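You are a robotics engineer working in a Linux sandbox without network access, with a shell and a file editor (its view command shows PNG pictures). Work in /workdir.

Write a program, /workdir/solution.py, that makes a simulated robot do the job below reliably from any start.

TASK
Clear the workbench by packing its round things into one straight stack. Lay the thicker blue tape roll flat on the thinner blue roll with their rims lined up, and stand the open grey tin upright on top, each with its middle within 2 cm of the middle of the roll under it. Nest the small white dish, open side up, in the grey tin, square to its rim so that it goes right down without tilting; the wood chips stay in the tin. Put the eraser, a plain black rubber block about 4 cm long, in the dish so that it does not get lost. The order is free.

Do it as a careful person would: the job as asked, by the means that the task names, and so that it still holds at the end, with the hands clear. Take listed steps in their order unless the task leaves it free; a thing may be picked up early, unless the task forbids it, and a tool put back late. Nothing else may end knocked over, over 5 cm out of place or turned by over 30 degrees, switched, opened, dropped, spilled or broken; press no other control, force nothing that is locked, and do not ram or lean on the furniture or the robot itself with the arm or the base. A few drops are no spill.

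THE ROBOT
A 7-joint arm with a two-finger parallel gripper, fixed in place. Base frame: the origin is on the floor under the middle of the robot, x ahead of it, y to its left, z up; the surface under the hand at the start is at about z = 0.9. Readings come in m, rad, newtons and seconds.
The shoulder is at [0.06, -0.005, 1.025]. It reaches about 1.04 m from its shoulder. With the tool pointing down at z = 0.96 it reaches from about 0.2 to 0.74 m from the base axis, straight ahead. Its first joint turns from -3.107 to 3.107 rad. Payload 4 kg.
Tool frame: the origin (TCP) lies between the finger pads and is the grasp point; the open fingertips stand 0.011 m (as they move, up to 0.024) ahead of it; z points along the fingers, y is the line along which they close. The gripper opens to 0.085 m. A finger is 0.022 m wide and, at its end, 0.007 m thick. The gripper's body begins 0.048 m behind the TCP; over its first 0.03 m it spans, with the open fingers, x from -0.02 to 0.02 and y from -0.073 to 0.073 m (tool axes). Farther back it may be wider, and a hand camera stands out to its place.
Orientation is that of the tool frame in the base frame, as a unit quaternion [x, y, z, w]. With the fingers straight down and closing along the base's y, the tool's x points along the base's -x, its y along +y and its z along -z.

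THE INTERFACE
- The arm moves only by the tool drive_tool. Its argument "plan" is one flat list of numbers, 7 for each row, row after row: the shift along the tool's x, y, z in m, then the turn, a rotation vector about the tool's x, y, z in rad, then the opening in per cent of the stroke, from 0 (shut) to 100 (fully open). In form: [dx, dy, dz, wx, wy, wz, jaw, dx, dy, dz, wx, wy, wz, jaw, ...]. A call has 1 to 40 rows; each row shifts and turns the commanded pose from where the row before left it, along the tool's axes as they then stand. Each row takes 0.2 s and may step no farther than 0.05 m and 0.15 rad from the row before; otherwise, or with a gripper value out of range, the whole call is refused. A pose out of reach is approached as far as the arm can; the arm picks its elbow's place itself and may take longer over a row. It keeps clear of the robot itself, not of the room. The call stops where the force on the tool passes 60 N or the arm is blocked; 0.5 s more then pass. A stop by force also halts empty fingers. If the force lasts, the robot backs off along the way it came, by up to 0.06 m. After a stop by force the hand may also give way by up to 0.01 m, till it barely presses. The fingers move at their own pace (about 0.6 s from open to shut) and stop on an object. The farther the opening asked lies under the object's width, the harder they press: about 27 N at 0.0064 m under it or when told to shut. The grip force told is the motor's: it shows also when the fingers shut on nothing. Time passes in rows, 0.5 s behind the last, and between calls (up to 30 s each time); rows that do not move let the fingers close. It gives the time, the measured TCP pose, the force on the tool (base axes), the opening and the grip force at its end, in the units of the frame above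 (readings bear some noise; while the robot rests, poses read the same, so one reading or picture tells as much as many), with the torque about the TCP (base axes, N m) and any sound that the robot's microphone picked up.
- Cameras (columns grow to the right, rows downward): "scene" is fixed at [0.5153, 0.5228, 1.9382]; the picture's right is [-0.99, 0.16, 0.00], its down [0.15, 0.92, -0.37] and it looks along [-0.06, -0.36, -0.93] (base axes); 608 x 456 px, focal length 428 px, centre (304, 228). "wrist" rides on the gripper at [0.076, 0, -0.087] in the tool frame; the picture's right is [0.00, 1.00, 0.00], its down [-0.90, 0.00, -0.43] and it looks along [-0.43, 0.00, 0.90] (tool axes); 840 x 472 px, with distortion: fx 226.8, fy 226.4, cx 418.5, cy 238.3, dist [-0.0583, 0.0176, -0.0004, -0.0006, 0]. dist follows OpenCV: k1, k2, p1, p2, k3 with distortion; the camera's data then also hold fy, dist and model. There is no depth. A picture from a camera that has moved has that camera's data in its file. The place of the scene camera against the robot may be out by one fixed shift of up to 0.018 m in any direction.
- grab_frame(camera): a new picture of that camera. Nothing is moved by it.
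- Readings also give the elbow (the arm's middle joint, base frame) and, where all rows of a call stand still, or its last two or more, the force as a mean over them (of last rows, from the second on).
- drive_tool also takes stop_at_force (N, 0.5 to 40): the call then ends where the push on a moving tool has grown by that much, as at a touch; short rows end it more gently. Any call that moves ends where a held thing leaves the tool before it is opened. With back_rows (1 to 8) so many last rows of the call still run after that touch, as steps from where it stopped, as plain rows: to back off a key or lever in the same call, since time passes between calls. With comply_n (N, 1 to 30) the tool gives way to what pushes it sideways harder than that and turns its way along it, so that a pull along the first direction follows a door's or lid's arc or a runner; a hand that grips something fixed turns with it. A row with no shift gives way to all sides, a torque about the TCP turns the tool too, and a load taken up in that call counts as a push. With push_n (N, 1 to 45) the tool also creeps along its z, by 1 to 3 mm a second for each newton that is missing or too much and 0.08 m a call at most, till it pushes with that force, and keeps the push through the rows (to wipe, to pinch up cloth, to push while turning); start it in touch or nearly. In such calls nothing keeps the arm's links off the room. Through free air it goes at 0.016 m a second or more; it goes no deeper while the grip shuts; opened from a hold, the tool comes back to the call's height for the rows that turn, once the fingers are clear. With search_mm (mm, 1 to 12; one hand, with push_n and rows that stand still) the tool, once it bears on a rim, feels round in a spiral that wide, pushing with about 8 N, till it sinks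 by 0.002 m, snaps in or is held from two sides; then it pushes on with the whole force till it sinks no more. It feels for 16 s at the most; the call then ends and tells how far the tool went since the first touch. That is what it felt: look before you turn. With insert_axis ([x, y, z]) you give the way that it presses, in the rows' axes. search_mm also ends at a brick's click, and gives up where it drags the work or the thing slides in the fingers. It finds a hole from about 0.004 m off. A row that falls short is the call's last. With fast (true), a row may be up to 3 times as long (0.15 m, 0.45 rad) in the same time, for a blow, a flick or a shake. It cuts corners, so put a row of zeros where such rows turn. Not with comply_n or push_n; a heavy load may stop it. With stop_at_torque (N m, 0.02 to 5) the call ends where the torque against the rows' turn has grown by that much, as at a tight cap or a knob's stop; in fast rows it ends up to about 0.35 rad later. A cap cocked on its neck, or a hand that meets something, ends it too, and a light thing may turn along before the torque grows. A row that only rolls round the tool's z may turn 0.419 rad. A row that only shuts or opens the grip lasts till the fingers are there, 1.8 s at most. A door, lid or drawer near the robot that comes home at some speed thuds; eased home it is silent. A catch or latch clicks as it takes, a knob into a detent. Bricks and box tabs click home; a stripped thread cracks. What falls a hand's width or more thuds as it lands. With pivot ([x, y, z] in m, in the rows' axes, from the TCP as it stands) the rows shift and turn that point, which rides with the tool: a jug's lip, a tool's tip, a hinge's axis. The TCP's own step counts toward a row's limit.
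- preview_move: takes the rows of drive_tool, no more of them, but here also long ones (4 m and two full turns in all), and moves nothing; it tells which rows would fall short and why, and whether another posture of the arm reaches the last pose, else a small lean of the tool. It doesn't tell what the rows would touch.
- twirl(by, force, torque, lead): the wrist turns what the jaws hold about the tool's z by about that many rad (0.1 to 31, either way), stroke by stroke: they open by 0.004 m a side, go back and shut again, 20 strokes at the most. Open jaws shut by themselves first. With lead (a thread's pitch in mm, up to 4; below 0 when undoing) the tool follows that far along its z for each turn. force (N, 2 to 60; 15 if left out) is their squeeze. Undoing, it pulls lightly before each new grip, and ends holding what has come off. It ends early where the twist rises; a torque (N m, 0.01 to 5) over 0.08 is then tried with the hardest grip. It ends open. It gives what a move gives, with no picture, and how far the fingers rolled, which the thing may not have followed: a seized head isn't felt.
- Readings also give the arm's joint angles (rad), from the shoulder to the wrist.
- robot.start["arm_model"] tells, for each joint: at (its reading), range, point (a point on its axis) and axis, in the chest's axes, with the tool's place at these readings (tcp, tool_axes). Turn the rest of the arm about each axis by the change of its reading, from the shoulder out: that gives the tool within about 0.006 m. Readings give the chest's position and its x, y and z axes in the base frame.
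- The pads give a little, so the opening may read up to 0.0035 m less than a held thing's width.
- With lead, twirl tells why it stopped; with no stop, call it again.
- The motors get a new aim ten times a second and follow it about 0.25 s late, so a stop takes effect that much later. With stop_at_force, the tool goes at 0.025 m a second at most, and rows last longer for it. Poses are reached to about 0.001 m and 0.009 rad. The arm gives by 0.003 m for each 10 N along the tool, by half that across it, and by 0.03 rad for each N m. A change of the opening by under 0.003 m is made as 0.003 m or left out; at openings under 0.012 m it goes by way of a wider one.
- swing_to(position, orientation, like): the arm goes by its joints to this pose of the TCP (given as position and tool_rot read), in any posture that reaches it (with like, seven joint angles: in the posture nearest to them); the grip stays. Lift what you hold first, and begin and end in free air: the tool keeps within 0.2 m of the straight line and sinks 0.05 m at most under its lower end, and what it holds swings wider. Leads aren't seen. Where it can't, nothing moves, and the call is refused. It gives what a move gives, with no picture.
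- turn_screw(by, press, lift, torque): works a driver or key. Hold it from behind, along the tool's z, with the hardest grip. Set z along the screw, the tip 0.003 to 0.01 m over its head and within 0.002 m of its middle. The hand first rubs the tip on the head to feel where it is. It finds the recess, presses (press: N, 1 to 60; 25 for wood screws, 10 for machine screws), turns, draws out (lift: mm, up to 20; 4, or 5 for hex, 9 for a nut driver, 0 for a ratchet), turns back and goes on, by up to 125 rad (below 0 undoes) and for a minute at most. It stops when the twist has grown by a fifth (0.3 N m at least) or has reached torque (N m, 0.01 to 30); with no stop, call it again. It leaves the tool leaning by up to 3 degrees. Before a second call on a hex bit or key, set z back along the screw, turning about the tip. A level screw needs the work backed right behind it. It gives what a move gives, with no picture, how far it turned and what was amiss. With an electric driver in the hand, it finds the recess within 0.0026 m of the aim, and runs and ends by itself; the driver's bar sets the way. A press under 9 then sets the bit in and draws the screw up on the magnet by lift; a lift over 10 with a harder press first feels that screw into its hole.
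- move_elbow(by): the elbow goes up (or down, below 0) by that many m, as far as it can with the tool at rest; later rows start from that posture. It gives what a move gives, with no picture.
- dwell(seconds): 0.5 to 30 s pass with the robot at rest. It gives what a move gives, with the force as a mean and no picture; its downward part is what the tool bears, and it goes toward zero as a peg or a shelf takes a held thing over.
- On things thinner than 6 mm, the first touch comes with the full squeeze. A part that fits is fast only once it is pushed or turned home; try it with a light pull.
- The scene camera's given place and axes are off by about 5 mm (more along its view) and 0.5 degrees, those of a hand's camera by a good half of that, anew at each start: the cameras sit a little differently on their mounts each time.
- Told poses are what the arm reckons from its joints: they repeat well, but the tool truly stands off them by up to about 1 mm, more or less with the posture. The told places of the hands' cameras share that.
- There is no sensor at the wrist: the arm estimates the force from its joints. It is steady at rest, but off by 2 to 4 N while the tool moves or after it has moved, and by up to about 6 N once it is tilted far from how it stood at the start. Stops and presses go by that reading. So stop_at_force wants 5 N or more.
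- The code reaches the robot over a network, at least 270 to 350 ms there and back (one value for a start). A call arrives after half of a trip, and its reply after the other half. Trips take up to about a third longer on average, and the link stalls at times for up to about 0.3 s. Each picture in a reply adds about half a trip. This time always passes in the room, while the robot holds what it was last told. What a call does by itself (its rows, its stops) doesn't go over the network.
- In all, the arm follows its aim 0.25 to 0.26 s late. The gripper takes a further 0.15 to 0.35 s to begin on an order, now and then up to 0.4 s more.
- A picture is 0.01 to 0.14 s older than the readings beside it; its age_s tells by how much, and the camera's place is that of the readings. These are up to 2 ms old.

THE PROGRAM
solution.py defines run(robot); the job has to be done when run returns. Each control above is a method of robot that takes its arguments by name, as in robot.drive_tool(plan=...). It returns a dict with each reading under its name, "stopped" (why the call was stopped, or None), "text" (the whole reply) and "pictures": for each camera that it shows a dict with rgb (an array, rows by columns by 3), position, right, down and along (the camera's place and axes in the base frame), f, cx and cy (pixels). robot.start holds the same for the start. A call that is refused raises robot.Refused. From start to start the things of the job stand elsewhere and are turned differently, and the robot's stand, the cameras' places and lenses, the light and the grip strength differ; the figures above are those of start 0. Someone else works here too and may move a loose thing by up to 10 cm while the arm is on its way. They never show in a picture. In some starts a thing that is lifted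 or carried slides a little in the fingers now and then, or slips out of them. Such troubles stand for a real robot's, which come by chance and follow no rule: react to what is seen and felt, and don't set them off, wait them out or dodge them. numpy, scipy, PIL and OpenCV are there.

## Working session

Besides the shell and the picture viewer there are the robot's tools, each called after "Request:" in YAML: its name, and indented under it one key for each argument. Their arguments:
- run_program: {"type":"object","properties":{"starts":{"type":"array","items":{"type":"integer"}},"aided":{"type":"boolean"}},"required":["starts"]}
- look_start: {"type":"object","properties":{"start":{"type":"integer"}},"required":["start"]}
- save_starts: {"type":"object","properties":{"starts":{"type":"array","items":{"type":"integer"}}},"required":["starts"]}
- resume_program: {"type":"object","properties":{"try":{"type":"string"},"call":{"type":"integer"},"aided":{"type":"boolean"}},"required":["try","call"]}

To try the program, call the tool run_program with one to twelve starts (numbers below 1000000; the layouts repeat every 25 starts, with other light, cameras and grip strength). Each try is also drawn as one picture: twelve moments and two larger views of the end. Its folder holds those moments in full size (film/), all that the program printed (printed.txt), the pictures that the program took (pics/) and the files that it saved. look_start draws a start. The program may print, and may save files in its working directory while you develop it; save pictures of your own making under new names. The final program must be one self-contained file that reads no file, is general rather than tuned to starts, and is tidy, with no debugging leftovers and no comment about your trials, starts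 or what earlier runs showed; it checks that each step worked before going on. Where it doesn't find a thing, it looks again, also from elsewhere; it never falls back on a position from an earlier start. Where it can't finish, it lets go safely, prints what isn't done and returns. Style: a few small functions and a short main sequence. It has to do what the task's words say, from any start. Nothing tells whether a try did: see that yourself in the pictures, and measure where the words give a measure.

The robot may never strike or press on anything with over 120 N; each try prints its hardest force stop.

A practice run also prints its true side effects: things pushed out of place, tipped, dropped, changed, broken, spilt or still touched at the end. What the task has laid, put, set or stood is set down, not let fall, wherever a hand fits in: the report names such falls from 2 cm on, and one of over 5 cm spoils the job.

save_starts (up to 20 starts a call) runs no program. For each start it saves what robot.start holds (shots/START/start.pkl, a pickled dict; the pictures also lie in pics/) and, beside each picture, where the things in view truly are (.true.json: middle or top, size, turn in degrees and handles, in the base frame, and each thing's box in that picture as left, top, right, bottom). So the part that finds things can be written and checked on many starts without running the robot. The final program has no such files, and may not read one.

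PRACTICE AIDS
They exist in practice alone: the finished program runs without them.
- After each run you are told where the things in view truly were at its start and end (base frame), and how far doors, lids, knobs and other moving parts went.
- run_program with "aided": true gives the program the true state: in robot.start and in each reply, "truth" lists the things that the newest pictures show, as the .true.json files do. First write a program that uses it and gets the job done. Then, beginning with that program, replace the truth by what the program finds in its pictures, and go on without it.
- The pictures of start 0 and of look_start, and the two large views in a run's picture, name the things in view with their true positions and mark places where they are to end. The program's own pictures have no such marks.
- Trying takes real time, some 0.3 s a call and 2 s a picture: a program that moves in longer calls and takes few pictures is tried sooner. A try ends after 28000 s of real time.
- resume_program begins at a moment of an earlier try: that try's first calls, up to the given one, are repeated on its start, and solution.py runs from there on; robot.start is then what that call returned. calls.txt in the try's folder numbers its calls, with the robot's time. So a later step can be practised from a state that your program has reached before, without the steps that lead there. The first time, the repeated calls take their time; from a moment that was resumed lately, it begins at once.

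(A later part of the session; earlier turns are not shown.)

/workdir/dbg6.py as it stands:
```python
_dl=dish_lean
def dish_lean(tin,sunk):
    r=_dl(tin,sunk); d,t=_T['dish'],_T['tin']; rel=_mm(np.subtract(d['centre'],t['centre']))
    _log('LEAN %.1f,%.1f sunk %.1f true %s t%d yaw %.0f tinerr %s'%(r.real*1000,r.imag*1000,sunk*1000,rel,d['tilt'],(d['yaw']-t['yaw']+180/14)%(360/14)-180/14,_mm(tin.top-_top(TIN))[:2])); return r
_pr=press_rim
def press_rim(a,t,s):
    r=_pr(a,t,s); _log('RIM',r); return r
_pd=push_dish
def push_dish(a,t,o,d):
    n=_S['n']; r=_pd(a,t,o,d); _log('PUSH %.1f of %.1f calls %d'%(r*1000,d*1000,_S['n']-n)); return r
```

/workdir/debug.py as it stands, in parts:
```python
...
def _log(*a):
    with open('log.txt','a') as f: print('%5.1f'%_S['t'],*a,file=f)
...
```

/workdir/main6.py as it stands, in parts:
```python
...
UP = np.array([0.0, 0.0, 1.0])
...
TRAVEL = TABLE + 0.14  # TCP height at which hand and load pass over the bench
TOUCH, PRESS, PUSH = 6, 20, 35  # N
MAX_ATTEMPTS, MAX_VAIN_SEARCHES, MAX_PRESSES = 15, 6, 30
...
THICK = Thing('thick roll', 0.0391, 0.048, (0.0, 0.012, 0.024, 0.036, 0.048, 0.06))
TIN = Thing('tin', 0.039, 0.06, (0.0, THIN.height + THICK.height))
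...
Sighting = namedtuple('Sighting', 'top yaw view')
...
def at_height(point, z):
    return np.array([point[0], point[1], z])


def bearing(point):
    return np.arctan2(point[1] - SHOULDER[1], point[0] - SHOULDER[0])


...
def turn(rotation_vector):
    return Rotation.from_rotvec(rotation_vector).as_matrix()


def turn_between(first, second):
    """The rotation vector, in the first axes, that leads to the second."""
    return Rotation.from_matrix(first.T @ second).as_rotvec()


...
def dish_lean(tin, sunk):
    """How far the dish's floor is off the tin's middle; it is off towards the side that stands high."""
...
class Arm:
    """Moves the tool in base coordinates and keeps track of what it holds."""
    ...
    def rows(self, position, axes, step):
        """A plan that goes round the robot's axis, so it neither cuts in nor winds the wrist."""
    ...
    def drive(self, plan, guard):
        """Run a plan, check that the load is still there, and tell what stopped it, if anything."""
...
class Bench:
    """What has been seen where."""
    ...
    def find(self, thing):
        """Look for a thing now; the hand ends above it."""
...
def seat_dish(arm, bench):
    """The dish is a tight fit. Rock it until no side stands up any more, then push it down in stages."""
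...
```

```bash
cd /workdir; awk '/LEAN/{n++} n>=2' runs/080_start4107/log.txt | cut -c1-170 | head -60
```

```text
179.1 LEAN -0.1,-0.0 sunk 0.0 true [ 0.  1. 12.] t1 yaw 0 tinerr [-0.9  1.2]
181.2   mv 98   [0.7972 0.0831 1.0402] F [-0.6, -1.2, -1.4] w 0.0 g 27.8 held None j [ 0.2  0.9  0.4  0.5 -0.3  1.4  0.1]  
185.2   mv 99 G [0.7971 0.0825 0.9832] F [0.2, -1.6, -1.0] w 0.0 g 27.8 held None j [ 0.2  0.9  0.3  0.7 -0.3  1.3  0.1]  
187.9   mv 100 G [0.7969 0.0827 0.9654] F [0.5, -0.8, -0.1] w 0.0 g 28.7 held None j [ 0.2  0.9  0.3  0.7 -0.3  1.2  0.1] stopped in row 10: the force on the tool changed
187.9 SETTLE 1.9 -
189.7   mv 101   [0.7963 0.0827 0.9627] F [1.7, -0.7, 24.1] w 0.0 g 29.9 held None j [ 0.2  0.9  0.3  0.8 -0.3  1.1  0.1]  
192.0   mv 102   [0.7966 0.0826 0.9623] F [-1.1, -0.9, 1.9] w 0.0 g 30.2 held None j [ 0.2  0.9  0.3  0.8 -0.3  1.1  0.1] stopped in row 5: the arm was blocked; the comma
193.8   mv 103   [0.7959 0.0825 0.9611] F [0.2, -1.6, 26.7] w 0.0 g 29.5 held None j [ 0.2  0.9  0.3  0.9 -0.3  1.   0.2]  [('stops so far', 1)]
196.1   mv 104   [0.796  0.0822 0.9613] F [-0.6, -1.6, 2.4] w 0.0 g 30.2 held None j [ 0.2  0.8  0.3  0.9 -0.3  1.   0.2] stopped in row 5: the arm was blocked; the comma
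197.9   mv 105   [0.7954 0.082  0.9601] F [0.2, -1.0, 28.0] w 0.0 g 30.0 held None j [ 0.2  0.8  0.3  1.  -0.3  0.9  0.2]  [('stops so far', 2)]
200.2   mv 106   [0.7957 0.0818 0.9604] F [-1.5, -0.6, 2.4] w 0.0 g 29.6 held None j [ 0.2  0.8  0.3  1.  -0.3  0.9  0.2] stopped in row 5: the arm was blocked; the comma
202.1   mv 107   [0.7951 0.0819 0.9593] F [-1.7, -0.3, 27.5] w 0.0 g 29.9 held None j [ 0.2  0.8  0.3  1.1 -0.3  0.8  0.2]  [('stops so far', 3)]
203.4   mv 108   [0.8019 0.0824 0.9835] F [0.8, -1.0, -2.0] w 0.0 g 28.8 held None j [ 0.2  0.8  0.3  0.9 -0.3  1.   0.2]  [('stops so far', 3)]
203.4 PUSH 4.2 of 4.0 calls 11
204.9   mv 109   [0.8022 0.0822 1.041 ] F [1.2, -1.7, -1.5] w 0.0 g 28.2 held None j [ 0.2  0.8  0.3  0.8 -0.3  1.2  0.1]  [('stops so far', 3)]
205.9   mv 110   [0.8021 0.0828 1.0413] F [0.9, -1.5, -1.1] w 0.0 g 27.3 held None j [ 0.2  0.8  0.3  0.8 -0.3  1.2  0.1]  [('stops so far', 3)]
207.4   mv 111   [0.7114 0.0725 1.0414] F [-0.6, -0.9, -0.9] w 0.085 g 0.1 held None j [ 0.2  0.9  0.3  0.6 -0.2  1.7  0.1]  [('stops so far', 3)]
207.4    fit tin moved [-0.4  1.1 -0.6] err [-1.3  0.7 -0.6] share 0.88
207.4 FOUND tin [0.7957 0.0817 0.96  ] err [-1.3  0.7 -0. ] chips 0.00 dark 0.18 calls 2
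207.4 LEAN 0.1,-0.7 sunk 4.2 true [0. 0. 6.] t1 yaw 0 tinerr [-1.3  0.7]
209.3   mv 113   [0.8006 0.0801 1.0413] F [1.7, -1.7, -1.5] w 0.0 g 32.4 held None j [ 0.2  0.9  0.3  0.5 -0.3  1.4  0.1]  [('stops so far', 3)]
213.1   mv 114 G [0.8    0.08   0.9845] F [-0.1, -0.9, 0.0] w 0.0 g 32.0 held None j [ 0.2  0.9  0.3  0.6 -0.2  1.3  0.1]  [('stops so far', 3)]
216.4   mv 115 G [0.8007 0.0796 0.96  ] F [0.6, -0.4, 1.1] w 0.0 g 31.7 held None j [ 0.2  0.9  0.3  0.7 -0.3  1.2  0.1] stopped in row 12: the force on the tool changed 
216.4 SETTLE -3.5 -
218.2   mv 116   [0.7998 0.0798 0.9589] F [0.7, -1.1, 26.1] w 0.0 g 29.1 held None j [ 0.2  0.9  0.3  0.8 -0.3  1.1  0.1]  [('stops so far', 3)]
220.5   mv 117   [0.7995 0.0796 0.9592] F [-1.0, 0.0, 2.6] w 0.0 g 29.9 held None j [ 0.2  0.9  0.3  0.8 -0.3  1.1  0.1] stopped in row 5: the arm was blocked; the comman
222.3   mv 118   [0.7988 0.0794 0.9582] F [1.0, -0.6, 27.1] w 0.0 g 29.7 held None j [ 0.2  0.9  0.3  0.9 -0.3  1.   0.1]  [('stops so far', 4)]
224.6   mv 119   [0.7988 0.0793 0.9585] F [-1.1, -1.3, 2.6] w 0.0 g 30.0 held None j [ 0.2  0.9  0.3  0.9 -0.3  1.   0.2] stopped in row 5: the arm was blocked; the comma
226.4   mv 120   [0.798  0.0792 0.9576] F [0.7, -1.4, 27.3] w 0.0 g 29.8 held None j [ 0.2  0.8  0.3  1.  -0.3  0.9  0.2]  [('stops so far', 5)]
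228.7   mv 121   [0.7983 0.079  0.9579] F [-0.7, -1.7, 3.0] w 0.0 g 29.8 held None j [ 0.2  0.8  0.3  1.  -0.3  0.9  0.2] stopped in row 5: the arm was blocked; the comma
230.5   mv 122   [0.7979 0.0787 0.9569] F [-1.7, -2.6, 27.9] w 0.0 g 30.1 held None j [ 0.2  0.8  0.3  1.1 -0.3  0.8  0.2]  [('stops so far', 6)]
232.8   mv 123   [0.7976 0.0786 0.9573] F [-0.3, -1.4, 2.3] w 0.0 g 30.0 held None j [ 0.2  0.8  0.3  1.1 -0.3  0.8  0.2] stopped in row 5: the arm was blocked; the comma
234.6   mv 124   [0.797  0.0787 0.956 ] F [-2.2, -1.3, 27.6] w 0.0 g 29.8 held None j [ 0.2  0.8  0.2  1.2 -0.3  0.7  0.2]  [('stops so far', 7)]
236.9   mv 125   [0.7967 0.0786 0.9564] F [-0.5, -1.7, 3.6] w 0.0 g 29.9 held None j [ 0.2  0.8  0.2  1.2 -0.3  0.7  0.2] stopped in row 5: the arm was blocked; the comma
238.3   mv 126   [0.8067 0.0802 1.009 ] F [1.4, -1.2, -1.8] w 0.0 g 32.5 held None j [ 0.2  0.7  0.3  1.  -0.3  0.9  0.2]  [('stops so far', 8)]
238.3 PUSH 7.1 of 7.5 calls 14
239.6   mv 127   [0.8077 0.0798 1.041 ] F [1.8, -2.3, -0.7] w 0.0 g 32.2 held None j [ 0.2  0.7  0.3  0.9 -0.2  0.9  0.1]  [('stops so far', 8)]
240.6   mv 128   [0.8077 0.0798 1.0402] F [1.8, -2.0, -0.6] w 0.0 g 31.6 held None j [ 0.2  0.7  0.3  1.  -0.2  0.9  0.2]  [('stops so far', 8)]
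242.2   mv 129   [0.7146 0.0711 1.0407] F [-1.2, 0.1, -0.2] w 0.085 g 0.1 held None j [ 0.2  0.9  0.3  0.5 -0.2  1.7  0.1]  [('stops so far', 8)]
242.2    fit tin moved [-0.7 -0.   0.1] err [-1.1  0.7  0.1] share 0.81
242.2 FOUND tin [0.7979 0.0817 0.96  ] err [-1.1  0.7 -0. ] chips 0.00 dark 0.17 calls 2
242.2 PICK tin
244.1   mv 131   [0.7988 0.0809 1.0405] F [1.6, -1.5, -0.4] w 0.0853 g 0.1 held None j [ 0.2  0.9  0.3  0.6 -0.2  1.3  0.1]  [('stops so far', 8)]
248.6   mv 132 G [0.7989 0.0816 0.9694] F [0.7, -1.3, 0.6] w 0.085 g 0.0 held None j [ 0.2  0.9  0.2  0.8 -0.2  1.1  0.1]  [('stops so far', 8)]
250.8   mv 133 G [0.7988 0.0812 0.9497] F [0.8, -1.8, -0.4] w 0.085 g 0.0 held None j [ 0.2  0.9  0.3  0.9 -0.3  1.1  0.1]  [('stops so far', 8)]
250.8 SETTLE -inf -
252.2   mv 134   [0.7986 0.0811 0.9497] F [0.0, -1.0, -0.6] w 0.0792 g 39.7 held None j [ 0.2  0.9  0.3  0.9 -0.3  1.   0.1]  [('stops so far', 8)]
253.7   mv 135   [0.7984 0.0812 0.9749] F [-0.1, -1.3, -3.5] w 0.0792 g 40.1 held tin j [ 0.2  0.9  0.3  0.8 -0.2  1.1  0.1]  [('stops so far', 8)]
253.7 PICKED tool tilt 21 w 0.0792 tin [0.798, 0.082, 0.955] t0
255.4   mv 136   [0.798  0.0815 1.0408] F [0.8, -1.9, -3.1] w 0.0792 g 39.7 held tin j [ 0.2  0.9  0.3  0.6 -0.2  1.3  0.1]  [('stops so far', 8)]
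258.6   mv 137   [0.5919 0.2618 1.0539] F [1.2, -0.5, -2.3] w 0.0792 g 39.9 held tin j [ 0.6  0.4  0.2  1.3 -0.1  1.   0.1]  [('stops so far', 8)]
258.6    fit thick roll moved [-0.1 -0.   1.8] err [-1.   0.9  0.8] share 1.00
258.6 FOUND thick roll [0.69   0.3129 0.9738] err [-1.   0.9  0.8]  calls 3
261.3   mv 139   [0.6926 0.3071 1.0539] F [0.7, -0.7, -2.4] w 0.0792 g 40.0 held tin j [ 0.5  0.7  0.2  0.8 -0.2  1.2  0.1]  [('stops so far', 8)]
263.4   mv 140 G [0.6923 0.3065 1.0432] F [0.9, -0.3, -0.4] w 0.0792 g 40.1 held tin j [ 0.5  0.7  0.2  0.9 -0.2  1.2  0.1]  [('stops so far', 8)]
266.4   mv 141 G [0.693  0.3066 1.0225] F [0.2, -1.6, 0.1] w 0.0792 g 40.0 held tin j [ 0.5  0.7  0.2  0.9 -0.2  1.1  0.1] stopped in row 11: the force on the tool change
266.4 SETTLE 0.3 tin
266.4 INHAND slide [-0.4  0.4 -1.2] tin [0.693, 0.307, 1.003] t0
267.6   mv 142   [0.6931 0.3062 1.0212] F [1.3, -2.1, -0.4] w 0.0853 g 0.1 held None j [ 0.5  0.7  0.2  0.9 -0.2  1.1  0.1]  [('stops so far', 8)]
269.2   mv 143   [0.6926 0.3058 1.0565] F [0.2, -1.1, -2.4] w 0.0853 g 0.1 held None j [ 0.5  0.7  0.2  0.8 -0.2  1.2  0.1]  [('stops so far', 8)]
```

```bash
cd /workdir; ls runs/080_start4107; sed -n 98,112p runs/080_start4107/calls.txt | cut -c1-420; for d in runs/07[89]* runs/080*; do echo $d $(grep -c "was blocked" $d/log.txt) $(grep -m1 "FOUND tin" $d/log.txt | cut -c17-40) $(grep RESULT $d/log.txt | sed 's/.*dish/dish/' | cut -c1-30); done
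```

```text
calls.txt
film
film.png
log.txt
pics
pics.jsonl
printed.txt
solution.py
98 181.2 s drive_tool
99 185.2 s drive_tool
100 187.9 s drive_tool
101 189.7 s drive_tool
102 192.0 s drive_tool
103 193.8 s drive_tool
104 196.1 s drive_tool
105 197.9 s drive_tool
106 200.2 s drive_tool
107 202.1 s drive_tool
108 203.4 s drive_tool
109 204.9 s drive_tool
110 205.9 s drive_tool
111 207.4 s drive_tool
112 207.7 s grab_frame
runs/078_start4000 0 [ 0.6657 -0.0841 0.96 dish [0. 0. 3.] t2 eraser [ 1.
runs/078_start4001 0 [ 0.5739 -0.0478 0.96 dish [1. 0. 4.] t1 eraser [-2.
runs/078_start4009 8 [0.7948 0.1267 0.96 ] e dish [1. 1. 3.] t4 eraser [ 0.
runs/078_start4013 6 [0.7988 0.0127 0.96 ] e dish [1. 0. 3.] t4 eraser [-1.
runs/078_start4015 0 [0.5174 0.0154 0.96 ] e dish [ 0. -1. 3.] t1 eraser [
runs/078_start4022 4 [0.78 0.0003 0.96 ] e dish [1. 0. 3.] t4 eraser [-1.
runs/079_start4002 0 [ 0.5752 -0.1017 0.96 dish [ 0. -1. 4.] t1 eraser [
runs/079_start4007 3 [0.7946 0.0813 0.96 ] e dish [-1. 0. 3.] t3 eraser [
runs/079_start4028 0 [ 0.733 -0.032 0.96 ] e dish [0. 0. 4.] t2 eraser [-1.
runs/079_start4034 7 [0.7935 0.1276 0.96 ] e dish [ 1. -1. 4.] t2 eraser [
runs/079_start4038 1 [0.798 0.0143 0.96 ] e dish [-1. 0. 4.] t1 eraser [
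runs/079_start4047 0 [0.7806 0. 0.96 ] e dish [0. 0. 4.] t2 eraser [ 1.
runs/080_start4107 8 [0.7937 0.0818 0.96 ] e dish [1. 0. 4.] t4 eraser [-1.
runs/080_start4110 0 [0.717 0.082 0.96 ] err dish [0. 0. 4.] t1 eraser [-2.
runs/080_start4115 0 [0.5178 0.0158 0.96 ] e dish [0. 0. 4.] t1 eraser [-1.
runs/080_start4119 0 [ 0.748 -0.0089 0.96 dish [0. 0. 3.] t2 eraser [-1.
runs/080_start4121 0 [ 0.7513 -0.1072 0.96 dish [0. 0. 5.] t2 eraser [-1.
runs/080_start4124 0 [ 0.7289 -0.1356 0.96 dish [0. 0. 4.] t2 eraser [-1.
```

```bash
cd /workdir; grep CALIB runs/080_start4107/log.txt; cat exp14.py | head -50; cat > exp15.py <<'E'

def _tilt(ax): return np.degrees(np.arccos(-ax[2,2]))
_drv=Arm.drive
def _d(s,plan,guard):
    r=_drv(s,plan,guard)
    if 'push_n' in guard: _log('    tilt %.1f'%_tilt(s.axes),guard['push_n'],r)
    return r
Arm.drive=_d
def _pdt(self,z):
    way = -UP - 0.18 * turn(bearing(self.position) * UP)[:, 0]
    axes,force=self.axes,PUSH
    _log('    tilt0 %.1f'%_tilt(axes))
    for _ in range(10):
        aside = self.axes.T @ at_height(0.0003 * self.force, 0.0)
        push = {'push_n': force, 'insert_axis': (self.axes.T @ way / np.linalg.norm(way)).tolist()}
        back=turn_between(self.axes,axes)*HOLD
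        if self.drive(aside.tolist() + back.tolist() + [0.0] * 29, push): force-=DROP
        if self.position[2] < z:
            break
    reached = self.position[2]
    self.drive(self.rows(self.position - 0.055 * way, self.axes, 0.02), {})
    return reached
Arm.push_down_to=_pdt
def _run(robot):
    arm=Arm(robot); bench=Bench(arm); arm.camera_shift=np.array(SHIFT)/1000
    bench.seen[THICK]=Sighting(np.array([0.69,0.31,0.973]),0,None)
    bench.seen[TIN]=Sighting(np.array([0.796,0.082,0.96]),0,None)
    seat_dish(arm,bench); dish_lean(bench.find(TIN),bench.dish_sunk)
E
```

```text
 29.1 CALIB [0.1 1.7 5.2]
def _run(robot):
    arm = Arm(robot); bench=Bench(arm)
    arm.picture('wrist')
    bench.seen[THICK]=Sighting(np.array([0.,0,0]),0,None)
    bench.seen[TIN]=Sighting(_top(TIN),0,None)
    seat_dish(arm,bench)
    tin=bench.find(TIN); dish_lean(tin,bench.dish_sunk)
```

```bash
cd /workdir; (cat main6.py debug.py dbg6.py exp15.py; echo "SHIFT=[0.1,1.7,5.2]; HOLD=0; DROP=0") > solution.py; grep -n "^def run\|_run" solution.py
```

```text
739:def run(robot):
827:_run=run
828:def run(robot):
830:    try: _run(_Robot(robot))
871:def _run(robot):
```

Request:
resume_program:
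  try: "080_start4107"
  call: 97
  aided: true

```text
start 4107: the program ran to its end; ended at 257 s after 43 calls; force stops 0; side effects: none; picture: runs/081_start4107/film.png
truly, at the start (base frame, m): blue masking tape roll middle [0.48, 0.37, 0.971], turned -45.0 degrees; masking tape middle [0.691, 0.308, 0.912], turned -52.0 degrees; scrap tin middle [0.794, 0.082, 0.93], turned -115.0 degrees; white oil dish middle [0.585, -0.007, 0.918], turned -112.0 degrees; black eraser middle [0.303, 0.592, 0.914], turned -39.0 degrees; fret spacing card middle [0.425, 0.211, 0.902], turned -107.0 degrees; mahogany offcut middle [0.228, 0.282, 0.933], turned -90.0 degrees; blue pencil middle [0.381, 0.32, 0.906], turned -117.0 degrees; outer handscrew handle middle [0.553, 0.333, 0.926], turned to -0.0 degrees (shut 0.0, open 360.0); wooden handscrew clamp middle [0.438, 0.387, 0.925], turned -108.0 degrees; inner handscrew handle middle [0.38, 0.39, 0.927], turned to -0.0 degrees (shut 0.0, open 360.0); blue bar clamp middle [0.46, -0.049, 0.734], turned -45.0 degrees; handscrew jaw middle [0.49, 0.386, 0.925], turned to -0.0 degrees (shut -12.0, open 38.0)
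truly, at the end (base frame, m): blue masking tape roll middle [0.691, 0.312, 0.949], turned -57.0 degrees; masking tape middle [0.691, 0.308, 0.912], turned -52.0 degrees; scrap tin middle [0.798, 0.081, 0.93], turned -115.0 degrees; white oil dish middle [0.799, 0.081, 0.933], turned -89.0 degrees; black eraser middle [0.797, 0.081, 0.925], turned -157.0 degrees; outer handscrew handle middle [0.553, 0.333, 0.926], turned to -0.0 degrees (shut 0.0, open 360.0); fret spacing card middle [0.425, 0.211, 0.902], turned -107.0 degrees; handscrew jaw middle [0.49, 0.386, 0.925], turned to -0.0 degrees (shut -12.0, open 38.0); wooden handscrew clamp middle [0.438, 0.387, 0.925], turned -108.0 degrees; blue pencil middle [0.381, 0.32, 0.906], turned -117.0 degrees
truly, parts that move: outer handscrew handle turns from 0 (shut) to 360 (open) degrees: -0 at the start, -0 to -0 on the way, -0 at the end; inner handscrew handle turns from 0 (shut) to 360 (open) degrees: -0 at the start, -0 to -0 on the way, 0 at the end; handscrew jaw turns from -12 (shut) to 38 (open) degrees: -0 at the start, -0 to -0 on the way, -0 at the end; blue bar clamp pad slides from 0 (shut) to 25 (open) mm: -0 at the start, -0 to -0 on the way, -0 at the end; blue bar clamp jaw slides from 0 (shut) to 420 (open) mm: 0 at the start, 0 to 0 on the way, 0 at the end; blue bar clamp handle turns from 0 (shut) to 360 (open) degrees: -0 at the start, -0 to -0 on the way, -0 at the end; grey bar clamp jaw slides from 0 (shut) to 420 (open) mm: 0 at the start, 0 to 0 on the way, 0 at the end; grey bar clamp handle turns from 0 (shut) to 360 (open) degrees: 0 at the start, 0 to 0 on the way, 0 at the end
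```

```bash
cd /workdir; grep -v "   fit\|FOUND" runs/081*/log.txt | sed 's/held None//; s/ w 0.0 g [0-9.]*//' | cut -c1-230 | sed -n 8,60p
```

```text
190.5   mv 7   [0.7585 0.083  1.0285] F [-0.2, -1.0, -0.5]  j [ 0.2  0.9  0.3  0.5 -0.3  1.5  0.1]  
191.6   mv 8   [0.7574 0.0844 1.0396] F [0.3, -0.6, -1.3]  j [ 0.2  0.9  0.3  0.5 -0.3  1.5  0.1]  
192.6   mv 9   [0.7573 0.0845 1.0398] F [0.3, -0.5, -1.4]  j [ 0.2  0.9  0.3  0.5 -0.3  1.5  0.1]  
194.3   mv 10   [0.711  0.0722 1.0397] F [-1.0, -1.4, -1.5] w 0.085 g 0.2  j [ 0.2  0.9  0.3  0.6 -0.3  1.7  0.1]  
194.3 LEAN -0.1,0.0 sunk 0.0 true [ 0.  0. 12.] t1 yaw 0 tinerr [-0.6  0.1]
196.9   mv 12   [0.7969 0.0829 1.0402] F [0.3, 0.1, -2.0]  j [ 0.2  0.9  0.3  0.5 -0.3  1.4  0.1]  
200.7   mv 13 G [0.7967 0.0829 0.9836] F [1.7, -0.9, 0.8]  j [ 0.2  0.9  0.3  0.7 -0.3  1.3  0.1]  
203.5   mv 14 G [0.7965 0.0833 0.9653] F [-0.1, -1.9, -0.4]  j [ 0.2  0.9  0.3  0.7 -0.3  1.2  0.1] stopped in row 10: the force on the tool changed by as much  
203.5 SETTLE 1.8 -
203.5     tilt0 17.2
205.3   mv 15   [0.796  0.0827 0.9626] F [2.4, -1.6, 24.9]  j [ 0.2  0.9  0.3  0.8 -0.3  1.1  0.1]  
205.3     tilt 19.3 35 None
207.6   mv 16   [0.796  0.0823 0.9621] F [-1.7, -1.0, 2.3]  j [ 0.2  0.9  0.3  0.8 -0.3  1.1  0.2] stopped in row 5: the arm was blocked; the commanded pose is [('stops so far', 1)]
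207.6     tilt 20.0 35 stopped in row 5: the arm was blocked; the commanded pose is now the measured one
209.4   mv 17   [0.7954 0.0822 0.9611] F [0.0, -2.3, 27.7]  j [ 0.2  0.9  0.3  0.9 -0.3  1.   0.2]  [('stops so far', 1)]
209.4     tilt 22.1 35 None
211.8   mv 18   [0.7957 0.0819 0.9614] F [-0.1, -2.2, 2.6]  j [ 0.2  0.8  0.3  0.9 -0.3  1.   0.2] stopped in row 5: the arm was blocked; the commanded pose is [('stops so far', 2)]
211.8     tilt 22.7 35 stopped in row 5: the arm was blocked; the commanded pose is now the measured one
213.6   mv 19   [0.7954 0.0819 0.9602] F [-1.1, -1.4, 27.9]  j [ 0.2  0.8  0.3  1.  -0.3  0.9  0.2]  [('stops so far', 2)]
213.6     tilt 24.8 35 None
215.4   mv 20   [0.7951 0.0819 0.9593] F [-1.3, -1.2, 34.5]  j [ 0.2  0.8  0.3  1.  -0.3  0.9  0.2]  [('stops so far', 2)]
215.4     tilt 25.3 35 None
216.8   mv 21   [0.8006 0.0814 0.9768] F [0.5, -0.6, -1.0]  j [ 0.2  0.8  0.3  0.9 -0.3  1.1  0.2]  [('stops so far', 2)]
216.8 PUSH 4.2 of 4.0 calls 10
218.5   mv 22   [0.8012 0.0813 1.0412] F [0.7, -0.7, -1.2]  j [ 0.2  0.8  0.3  0.7 -0.3  1.3  0.1]  [('stops so far', 2)]
219.5   mv 23   [0.8011 0.0816 1.0412] F [0.7, -1.2, -1.7]  j [ 0.2  0.8  0.3  0.7 -0.3  1.3  0.1]  [('stops so far', 2)]
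221.1   mv 24   [0.7124 0.0725 1.0413] F [0.4, -0.7, -1.1] w 0.085 g 0.1  j [ 0.2  0.9  0.3  0.5 -0.2  1.7  0.1]  [('stops so far', 2)]
221.1 LEAN 0.9,-0.4 sunk 4.2 true [1. 0. 7.] t2 yaw 0 tinerr [-0.9  0.6]
223.5   mv 26   [0.8017 0.0809 1.041 ] F [0.0, -0.9, -0.5]  j [ 0.2  0.9  0.3  0.5 -0.3  1.4  0.1]  [('stops so far', 2)]
227.5   mv 27 G [0.8026 0.0807 0.9844] F [-0.5, -0.7, -1.0]  j [ 0.2  0.9  0.3  0.7 -0.3  1.3  0.1]  [('stops so far', 2)]
230.7   mv 28 G [0.8024 0.0807 0.9604] F [-1.1, -1.1, 1.4]  j [ 0.2  0.9  0.3  0.7 -0.3  1.2  0.1] stopped in row 12: the force on the tool changed by as much  [('stops so far', 2)]
230.7 SETTLE -3.2 -
230.7     tilt0 18.2
232.5   mv 29   [0.8015 0.0809 0.9592] F [2.1, -1.1, 25.9]  j [ 0.2  0.9  0.3  0.8 -0.3  1.1  0.1]  [('stops so far', 2)]
232.5     tilt 20.3 35 None
234.8   mv 30   [0.8013 0.0807 0.9595] F [-1.1, -0.5, 2.5]  j [ 0.2  0.9  0.3  0.8 -0.3  1.1  0.1] stopped in row 5: the arm was blocked; the commanded pose is [('stops so far', 3)]
234.8     tilt 20.8 35 stopped in row 5: the arm was blocked; the commanded pose is now the measured one
236.6   mv 31   [0.8006 0.0807 0.9584] F [-0.2, -1.2, 26.9]  j [ 0.2  0.9  0.3  0.9 -0.3  1.   0.2]  [('stops so far', 3)]
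236.6     tilt 23.0 35 None
238.9   mv 32   [0.8005 0.0805 0.9588] F [-1.3, -1.8, 3.1]  j [ 0.2  0.8  0.3  0.9 -0.3  1.   0.2] stopped in row 5: the arm was blocked; the commanded pose is [('stops so far', 4)]
238.9     tilt 23.5 35 stopped in row 5: the arm was blocked; the commanded pose is now the measured one
240.7   mv 33   [0.7998 0.0805 0.9577] F [-2.1, -1.1, 27.5]  j [ 0.2  0.8  0.3  1.  -0.3  0.9  0.2]  [('stops so far', 4)]
240.7     tilt 25.4 35 None
243.0   mv 34   [0.7997 0.0803 0.9581] F [0.2, -1.4, 3.0]  j [ 0.2  0.8  0.3  1.  -0.3  0.9  0.2] stopped in row 5: the arm was blocked; the commanded pose is [('stops so far', 5)]
243.0     tilt 26.3 35 stopped in row 5: the arm was blocked; the commanded pose is now the measured one
244.8   mv 35   [0.7991 0.0801 0.9571] F [-0.8, -2.0, 28.5]  j [ 0.2  0.8  0.3  1.1 -0.3  0.8  0.2]  [('stops so far', 5)]
244.8     tilt 28.3 35 None
246.6   mv 36   [0.799  0.08   0.9563] F [-1.9, -1.2, 34.6]  j [ 0.2  0.8  0.3  1.1 -0.3  0.8  0.2]  [('stops so far', 5)]
246.6     tilt 28.9 35 None
248.9   mv 37   [0.7986 0.0798 0.9568] F [-0.1, -2.4, 4.3]  j [ 0.2  0.8  0.3  1.1 -0.3  0.8  0.2] stopped in row 5: the arm was blocked; the commanded pose is [('stops so far', 6)]
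248.9     tilt 29.2 35 stopped in row 5: the arm was blocked; the commanded pose is now the measured one
250.7   mv 38   [0.7987 0.0797 0.9555] F [-1.2, -2.4, 27.3]  j [ 0.2  0.8  0.3  1.2 -0.3  0.7  0.2]  [('stops so far', 6)]
250.7     tilt 31.3 35 None
```

```bash
cd /workdir; (cat main6.py debug.py dbg6.py exp15.py; echo "SHIFT=[0.1,1.7,5.2]; HOLD=1; DROP=5") > solution.py
```

```text
(no output)
```

Request:
resume_program:
  try: "080_start4107"
  call: 97
  aided: true

```text
start 4107: the program ran to its end; ended at 251 s after 41 calls; force stops 0; side effects: none; picture: runs/082_start4107/film.png
truly, at the start (base frame, m): blue masking tape roll middle [0.48, 0.37, 0.971], turned -45.0 degrees; masking tape middle [0.691, 0.308, 0.912], turned -52.0 degrees; scrap tin middle [0.794, 0.082, 0.93], turned -115.0 degrees; white oil dish middle [0.585, -0.007, 0.918], turned -112.0 degrees; black eraser middle [0.303, 0.592, 0.914], turned -39.0 degrees; fret spacing card middle [0.425, 0.211, 0.902], turned -107.0 degrees; mahogany offcut middle [0.228, 0.282, 0.933], turned -90.0 degrees; blue pencil middle [0.381, 0.32, 0.906], turned -117.0 degrees; outer handscrew handle middle [0.553, 0.333, 0.926], turned to -0.0 degrees (shut 0.0, open 360.0); wooden handscrew clamp middle [0.438, 0.387, 0.925], turned -108.0 degrees; inner handscrew handle middle [0.38, 0.39, 0.927], turned to -0.0 degrees (shut 0.0, open 360.0); blue bar clamp middle [0.46, -0.049, 0.734], turned -45.0 degrees; handscrew jaw middle [0.49, 0.386, 0.925], turned to -0.0 degrees (shut -12.0, open 38.0)
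truly, at the end (base frame, m): blue masking tape roll middle [0.691, 0.312, 0.949], turned -57.0 degrees; masking tape middle [0.691, 0.308, 0.912], turned -52.0 degrees; scrap tin middle [0.794, 0.081, 0.93], turned -115.0 degrees; white oil dish middle [0.795, 0.081, 0.933], turned -89.0 degrees; black eraser middle [0.793, 0.081, 0.925], turned -156.0 degrees; outer handscrew handle middle [0.553, 0.333, 0.926], turned to -0.0 degrees (shut 0.0, open 360.0); fret spacing card middle [0.425, 0.211, 0.902], turned -107.0 degrees; handscrew jaw middle [0.49, 0.386, 0.925], turned to -0.0 degrees (shut -12.0, open 38.0); wooden handscrew clamp middle [0.438, 0.387, 0.925], turned -108.0 degrees; blue pencil middle [0.381, 0.32, 0.906], turned -117.0 degrees
truly, parts that move: outer handscrew handle turns from 0 (shut) to 360 (open) degrees: -0 at the start, -0 to -0 on the way, -0 at the end; inner handscrew handle turns from 0 (shut) to 360 (open) degrees: -0 at the start, -0 to -0 on the way, -0 at the end; handscrew jaw turns from -12 (shut) to 38 (open) degrees: -0 at the start, -0 to -0 on the way, -0 at the end
```

```bash
cd /workdir; grep -v "   fit\|FOUND" runs/082*/log.txt | sed 's/held None//; s/ w 0.0 g [0-9.]*//; s/\[(.stops.*//' | cut -c1-130 | awk '/LEAN/{n++} n>=2' | head -70
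```

```text
193.9 LEAN -0.3,0.1 sunk 0.0 true [ 0.  0. 12.] t1 yaw 0 tinerr [-0.7 -0.2]
195.9   mv 12   [0.7956 0.0825 1.0406] F [0.5, -1.5, -1.0]  j [ 0.2  0.9  0.3  0.5 -0.3  1.4  0.1]  
199.7   mv 13 G [0.7963 0.0829 0.9838] F [0.7, -1.1, -0.5]  j [ 0.2  0.9  0.4  0.7 -0.3  1.3  0.1]  
202.5   mv 14 G [0.7964 0.0829 0.9656] F [0.1, -1.4, 0.1]  j [ 0.2  0.9  0.3  0.7 -0.3  1.2  0.1] stopped in row 10: the force on 
202.5 SETTLE 2.1 -
202.5     tilt0 17.5
204.3   mv 15   [0.7954 0.0828 0.9628] F [2.7, -1.3, 24.8]  j [ 0.2  0.9  0.3  0.8 -0.3  1.1  0.1]  
204.3     tilt 19.3 35 None
206.1   mv 16   [0.7958 0.0825 0.9612] F [3.7, 0.8, 33.8]  j [ 0.2  0.9  0.3  0.8 -0.3  1.2  0.1]  
206.1     tilt 18.3 35 None
208.4   mv 17   [0.7967 0.0821 0.9616] F [-1.0, -0.9, 2.2]  j [ 0.2  0.9  0.3  0.7 -0.3  1.2  0.1] stopped in row 5: the arm was b
208.4     tilt 17.3 35 stopped in row 5: the arm was blocked; the commanded pose is now the measured one
210.2   mv 18   [0.7957 0.0823 0.9605] F [0.3, -2.0, 25.5]  j [ 0.2  0.9  0.3  0.8 -0.3  1.1  0.1]  
210.2     tilt 19.0 30 None
212.0   mv 19   [0.7962 0.0821 0.9596] F [3.3, -0.4, 29.7]  j [ 0.2  0.9  0.3  0.8 -0.3  1.2  0.1]  
212.0     tilt 18.2 30 None
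213.8   mv 20   [0.7965 0.0821 0.9592] F [2.7, -0.3, 29.2]  j [ 0.2  0.9  0.3  0.7 -0.3  1.2  0.1]  
213.8     tilt 17.5 30 None
215.4   mv 21   [0.8035 0.0821 0.9827] F [0.1, 0.1, -0.8]  j [ 0.2  1.   0.3  0.5 -0.3  1.4  0.1]  
215.4 PUSH 4.3 of 4.0 calls 10
216.8   mv 22   [0.8041 0.0818 1.0392] F [0.6, -0.5, -0.5]  j [ 0.2  0.9  0.3  0.5 -0.3  1.4  0.1]  
217.8   mv 23   [0.8039 0.0823 1.0398] F [0.8, -0.7, -0.2]  j [ 0.2  0.9  0.3  0.5 -0.3  1.4  0.1]  
219.9   mv 24   [0.7122 0.0699 1.0401] F [1.6, 1.0, -1.3] w 0.0853 g 0.1  j [ 0.2  0.9  0.3  0.5 -0.3  1.7  0.1]  
219.9 LEAN -0.3,-0.8 sunk 4.3 true [0. 0. 7.] t1 yaw 0 tinerr [-0.7  0.8]
223.2   mv 26   [0.7962 0.0795 1.0404] F [0.5, -0.6, -0.6]  j [ 0.2  0.9  0.3  0.5 -0.3  1.4  0.1]  
227.0   mv 27 G [0.796  0.0795 0.9834] F [0.4, -1.0, -0.8]  j [ 0.2  0.9  0.3  0.6 -0.3  1.3  0.1]  
230.0   mv 28 G [0.7958 0.0788 0.9604] F [-0.6, -1.6, 2.0]  j [ 0.2  0.9  0.3  0.7 -0.3  1.2  0.1] stopped in row 11: the force on
230.0 SETTLE -3.1 -
230.0     tilt0 16.8
231.8   mv 29   [0.795  0.0787 0.959 ] F [2.3, -1.9, 26.0]  j [ 0.2  0.9  0.3  0.8 -0.3  1.1  0.2]  
231.8     tilt 18.9 35 None
234.1   mv 30   [0.7958 0.0784 0.9594] F [-1.1, -0.7, 1.3]  j [ 0.2  0.9  0.3  0.7 -0.3  1.2  0.1] stopped in row 5: the arm was b
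234.1     tilt 17.6 35 stopped in row 5: the arm was blocked; the commanded pose is now the measured one
235.9   mv 31   [0.7957 0.0785 0.9583] F [2.7, -1.0, 24.3]  j [ 0.2  0.9  0.3  0.8 -0.3  1.2  0.2]  
235.9     tilt 18.6 30 None
237.7   mv 32   [0.796  0.0787 0.9574] F [3.2, -1.0, 29.5]  j [ 0.2  0.9  0.3  0.7 -0.3  1.2  0.1]  
237.7     tilt 17.3 30 None
239.5   mv 33   [0.7961 0.0788 0.9569] F [0.8, -0.1, 30.4]  j [ 0.2  0.9  0.3  0.7 -0.3  1.2  0.1]  
239.5     tilt 17.0 30 None
241.3   mv 34   [0.7962 0.0788 0.9564] F [0.7, 0.0, 30.5]  j [ 0.2  0.9  0.3  0.7 -0.3  1.2  0.1]  
241.3     tilt 17.0 30 None
243.1   mv 35   [0.7965 0.0786 0.956 ] F [0.8, -0.3, 30.0]  j [ 0.2  0.9  0.3  0.7 -0.3  1.2  0.1]  
243.1     tilt 16.3 30 None
244.9   mv 36   [0.7962 0.0787 0.9555] F [0.6, 0.1, 30.3]  j [ 0.2  0.9  0.3  0.7 -0.3  1.2  0.1]  
244.9     tilt 17.1 30 None
246.5   mv 37   [0.8034 0.0782 0.9774] F [1.2, -2.3, -0.6]  j [ 0.2  1.   0.3  0.5 -0.3  1.4  0.1]  
246.5 PUSH 8.0 of 7.5 calls 12
248.1   mv 38   [0.8029 0.0784 1.0397] F [1.4, -1.6, -0.8]  j [ 0.2  0.9  0.3  0.5 -0.3  1.4  0.1]  
249.1   mv 39   [0.8029 0.0784 1.0398] F [1.3, -1.6, -0.4]  j [ 0.2  0.9  0.3  0.5 -0.3  1.4  0.1]  
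250.5   mv 40   [0.7111 0.0721 1.0407] F [0.5, -1.3, -0.9] w 0.0853 g 0.1  j [ 0.2  0.9  0.3  0.6 -0.2  1.7  0.1]  
250.5 LEAN 0.4,-0.2 sunk 8.0 true [1. 0. 3.] t1 yaw 0 tinerr [-0.4  0. ]
250.5 END cpu 1 thick roll [0.691, 0.312, 0.949] t0 | thin roll [0.691, 0.308, 0.912] t0 | tin [0.794, 0.081, 0.93] t0 | dish [0.7
250.5 RESULT thick roll [ 0.  4. 37.] t0 tin [ 103. -231.  -19.] t0 dish [1. 0. 3.] t1 eraser [-2.  0. -8.] t1
```

```bash
cd /workdir; python3 - <<'E'
s=open('main6.py').read()
def rep(a,b):
    global s
    assert s.count(a)==1,(s.count(a),a)
    s=s.replace(a,b)
rep("TOUCH, PRESS, PUSH = 6, 20, 35","TOUCH, PRESS, PUSH = 6, 20, 30")
rep('''        for _ in range(10):
            aside = self.axes.T @ at_height(0.0003 * self.force, 0.0)
            push = {'push_n': PUSH, 'insert_axis': (self.axes.T @ way / np.linalg.norm(way)).tolist()}
            self.drive(aside.tolist() + [0.0] * 32, push)
            if self.position[2] < z:
''','''        axes, force = self.axes, PUSH
        for _ in range(12):
            trim = np.r_[self.axes.T @ at_height(0.0003 * self.force, 0.0), turn_between(self.axes, axes)]
            push = {'push_n': force, 'insert_axis': (self.axes.T @ way / np.linalg.norm(way)).tolist()}
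            if self.drive(trim.tolist() + [0.0] * 29, push):  # far out, the arm cannot bear down so hard
                force *= 0.85
            if self.position[2] < z:
''')
open('main6.py','w').write(s)
E
sed -n 440,456p main6.py; awk 'length>110{print FILENAME": "FNR": "length}' main6.py; cat main6.py debug.py dbg6.py > solution.py
```

```text
    def push_down_to(self, z):
        """Bear down with no force sideways, let up again, and tell the height reached."""
        way = -UP - 0.18 * turn(bearing(self.position) * UP)[:, 0]  # under load the arm springs outwards
        axes, force = self.axes, PUSH
        for _ in range(12):
            trim = np.r_[self.axes.T @ at_height(0.0003 * self.force, 0.0), turn_between(self.axes, axes)]
            push = {'push_n': force, 'insert_axis': (self.axes.T @ way / np.linalg.norm(way)).tolist()}
            if self.drive(trim.tolist() + [0.0] * 29, push):  # far out, the arm cannot bear down so hard
                force *= 0.85
            if self.position[2] < z:
                break
        reached = self.position[2]
        self.drive(self.rows(self.position - 0.055 * way, self.axes, 0.02), {})
        return reached

    def facing(self, point):
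```

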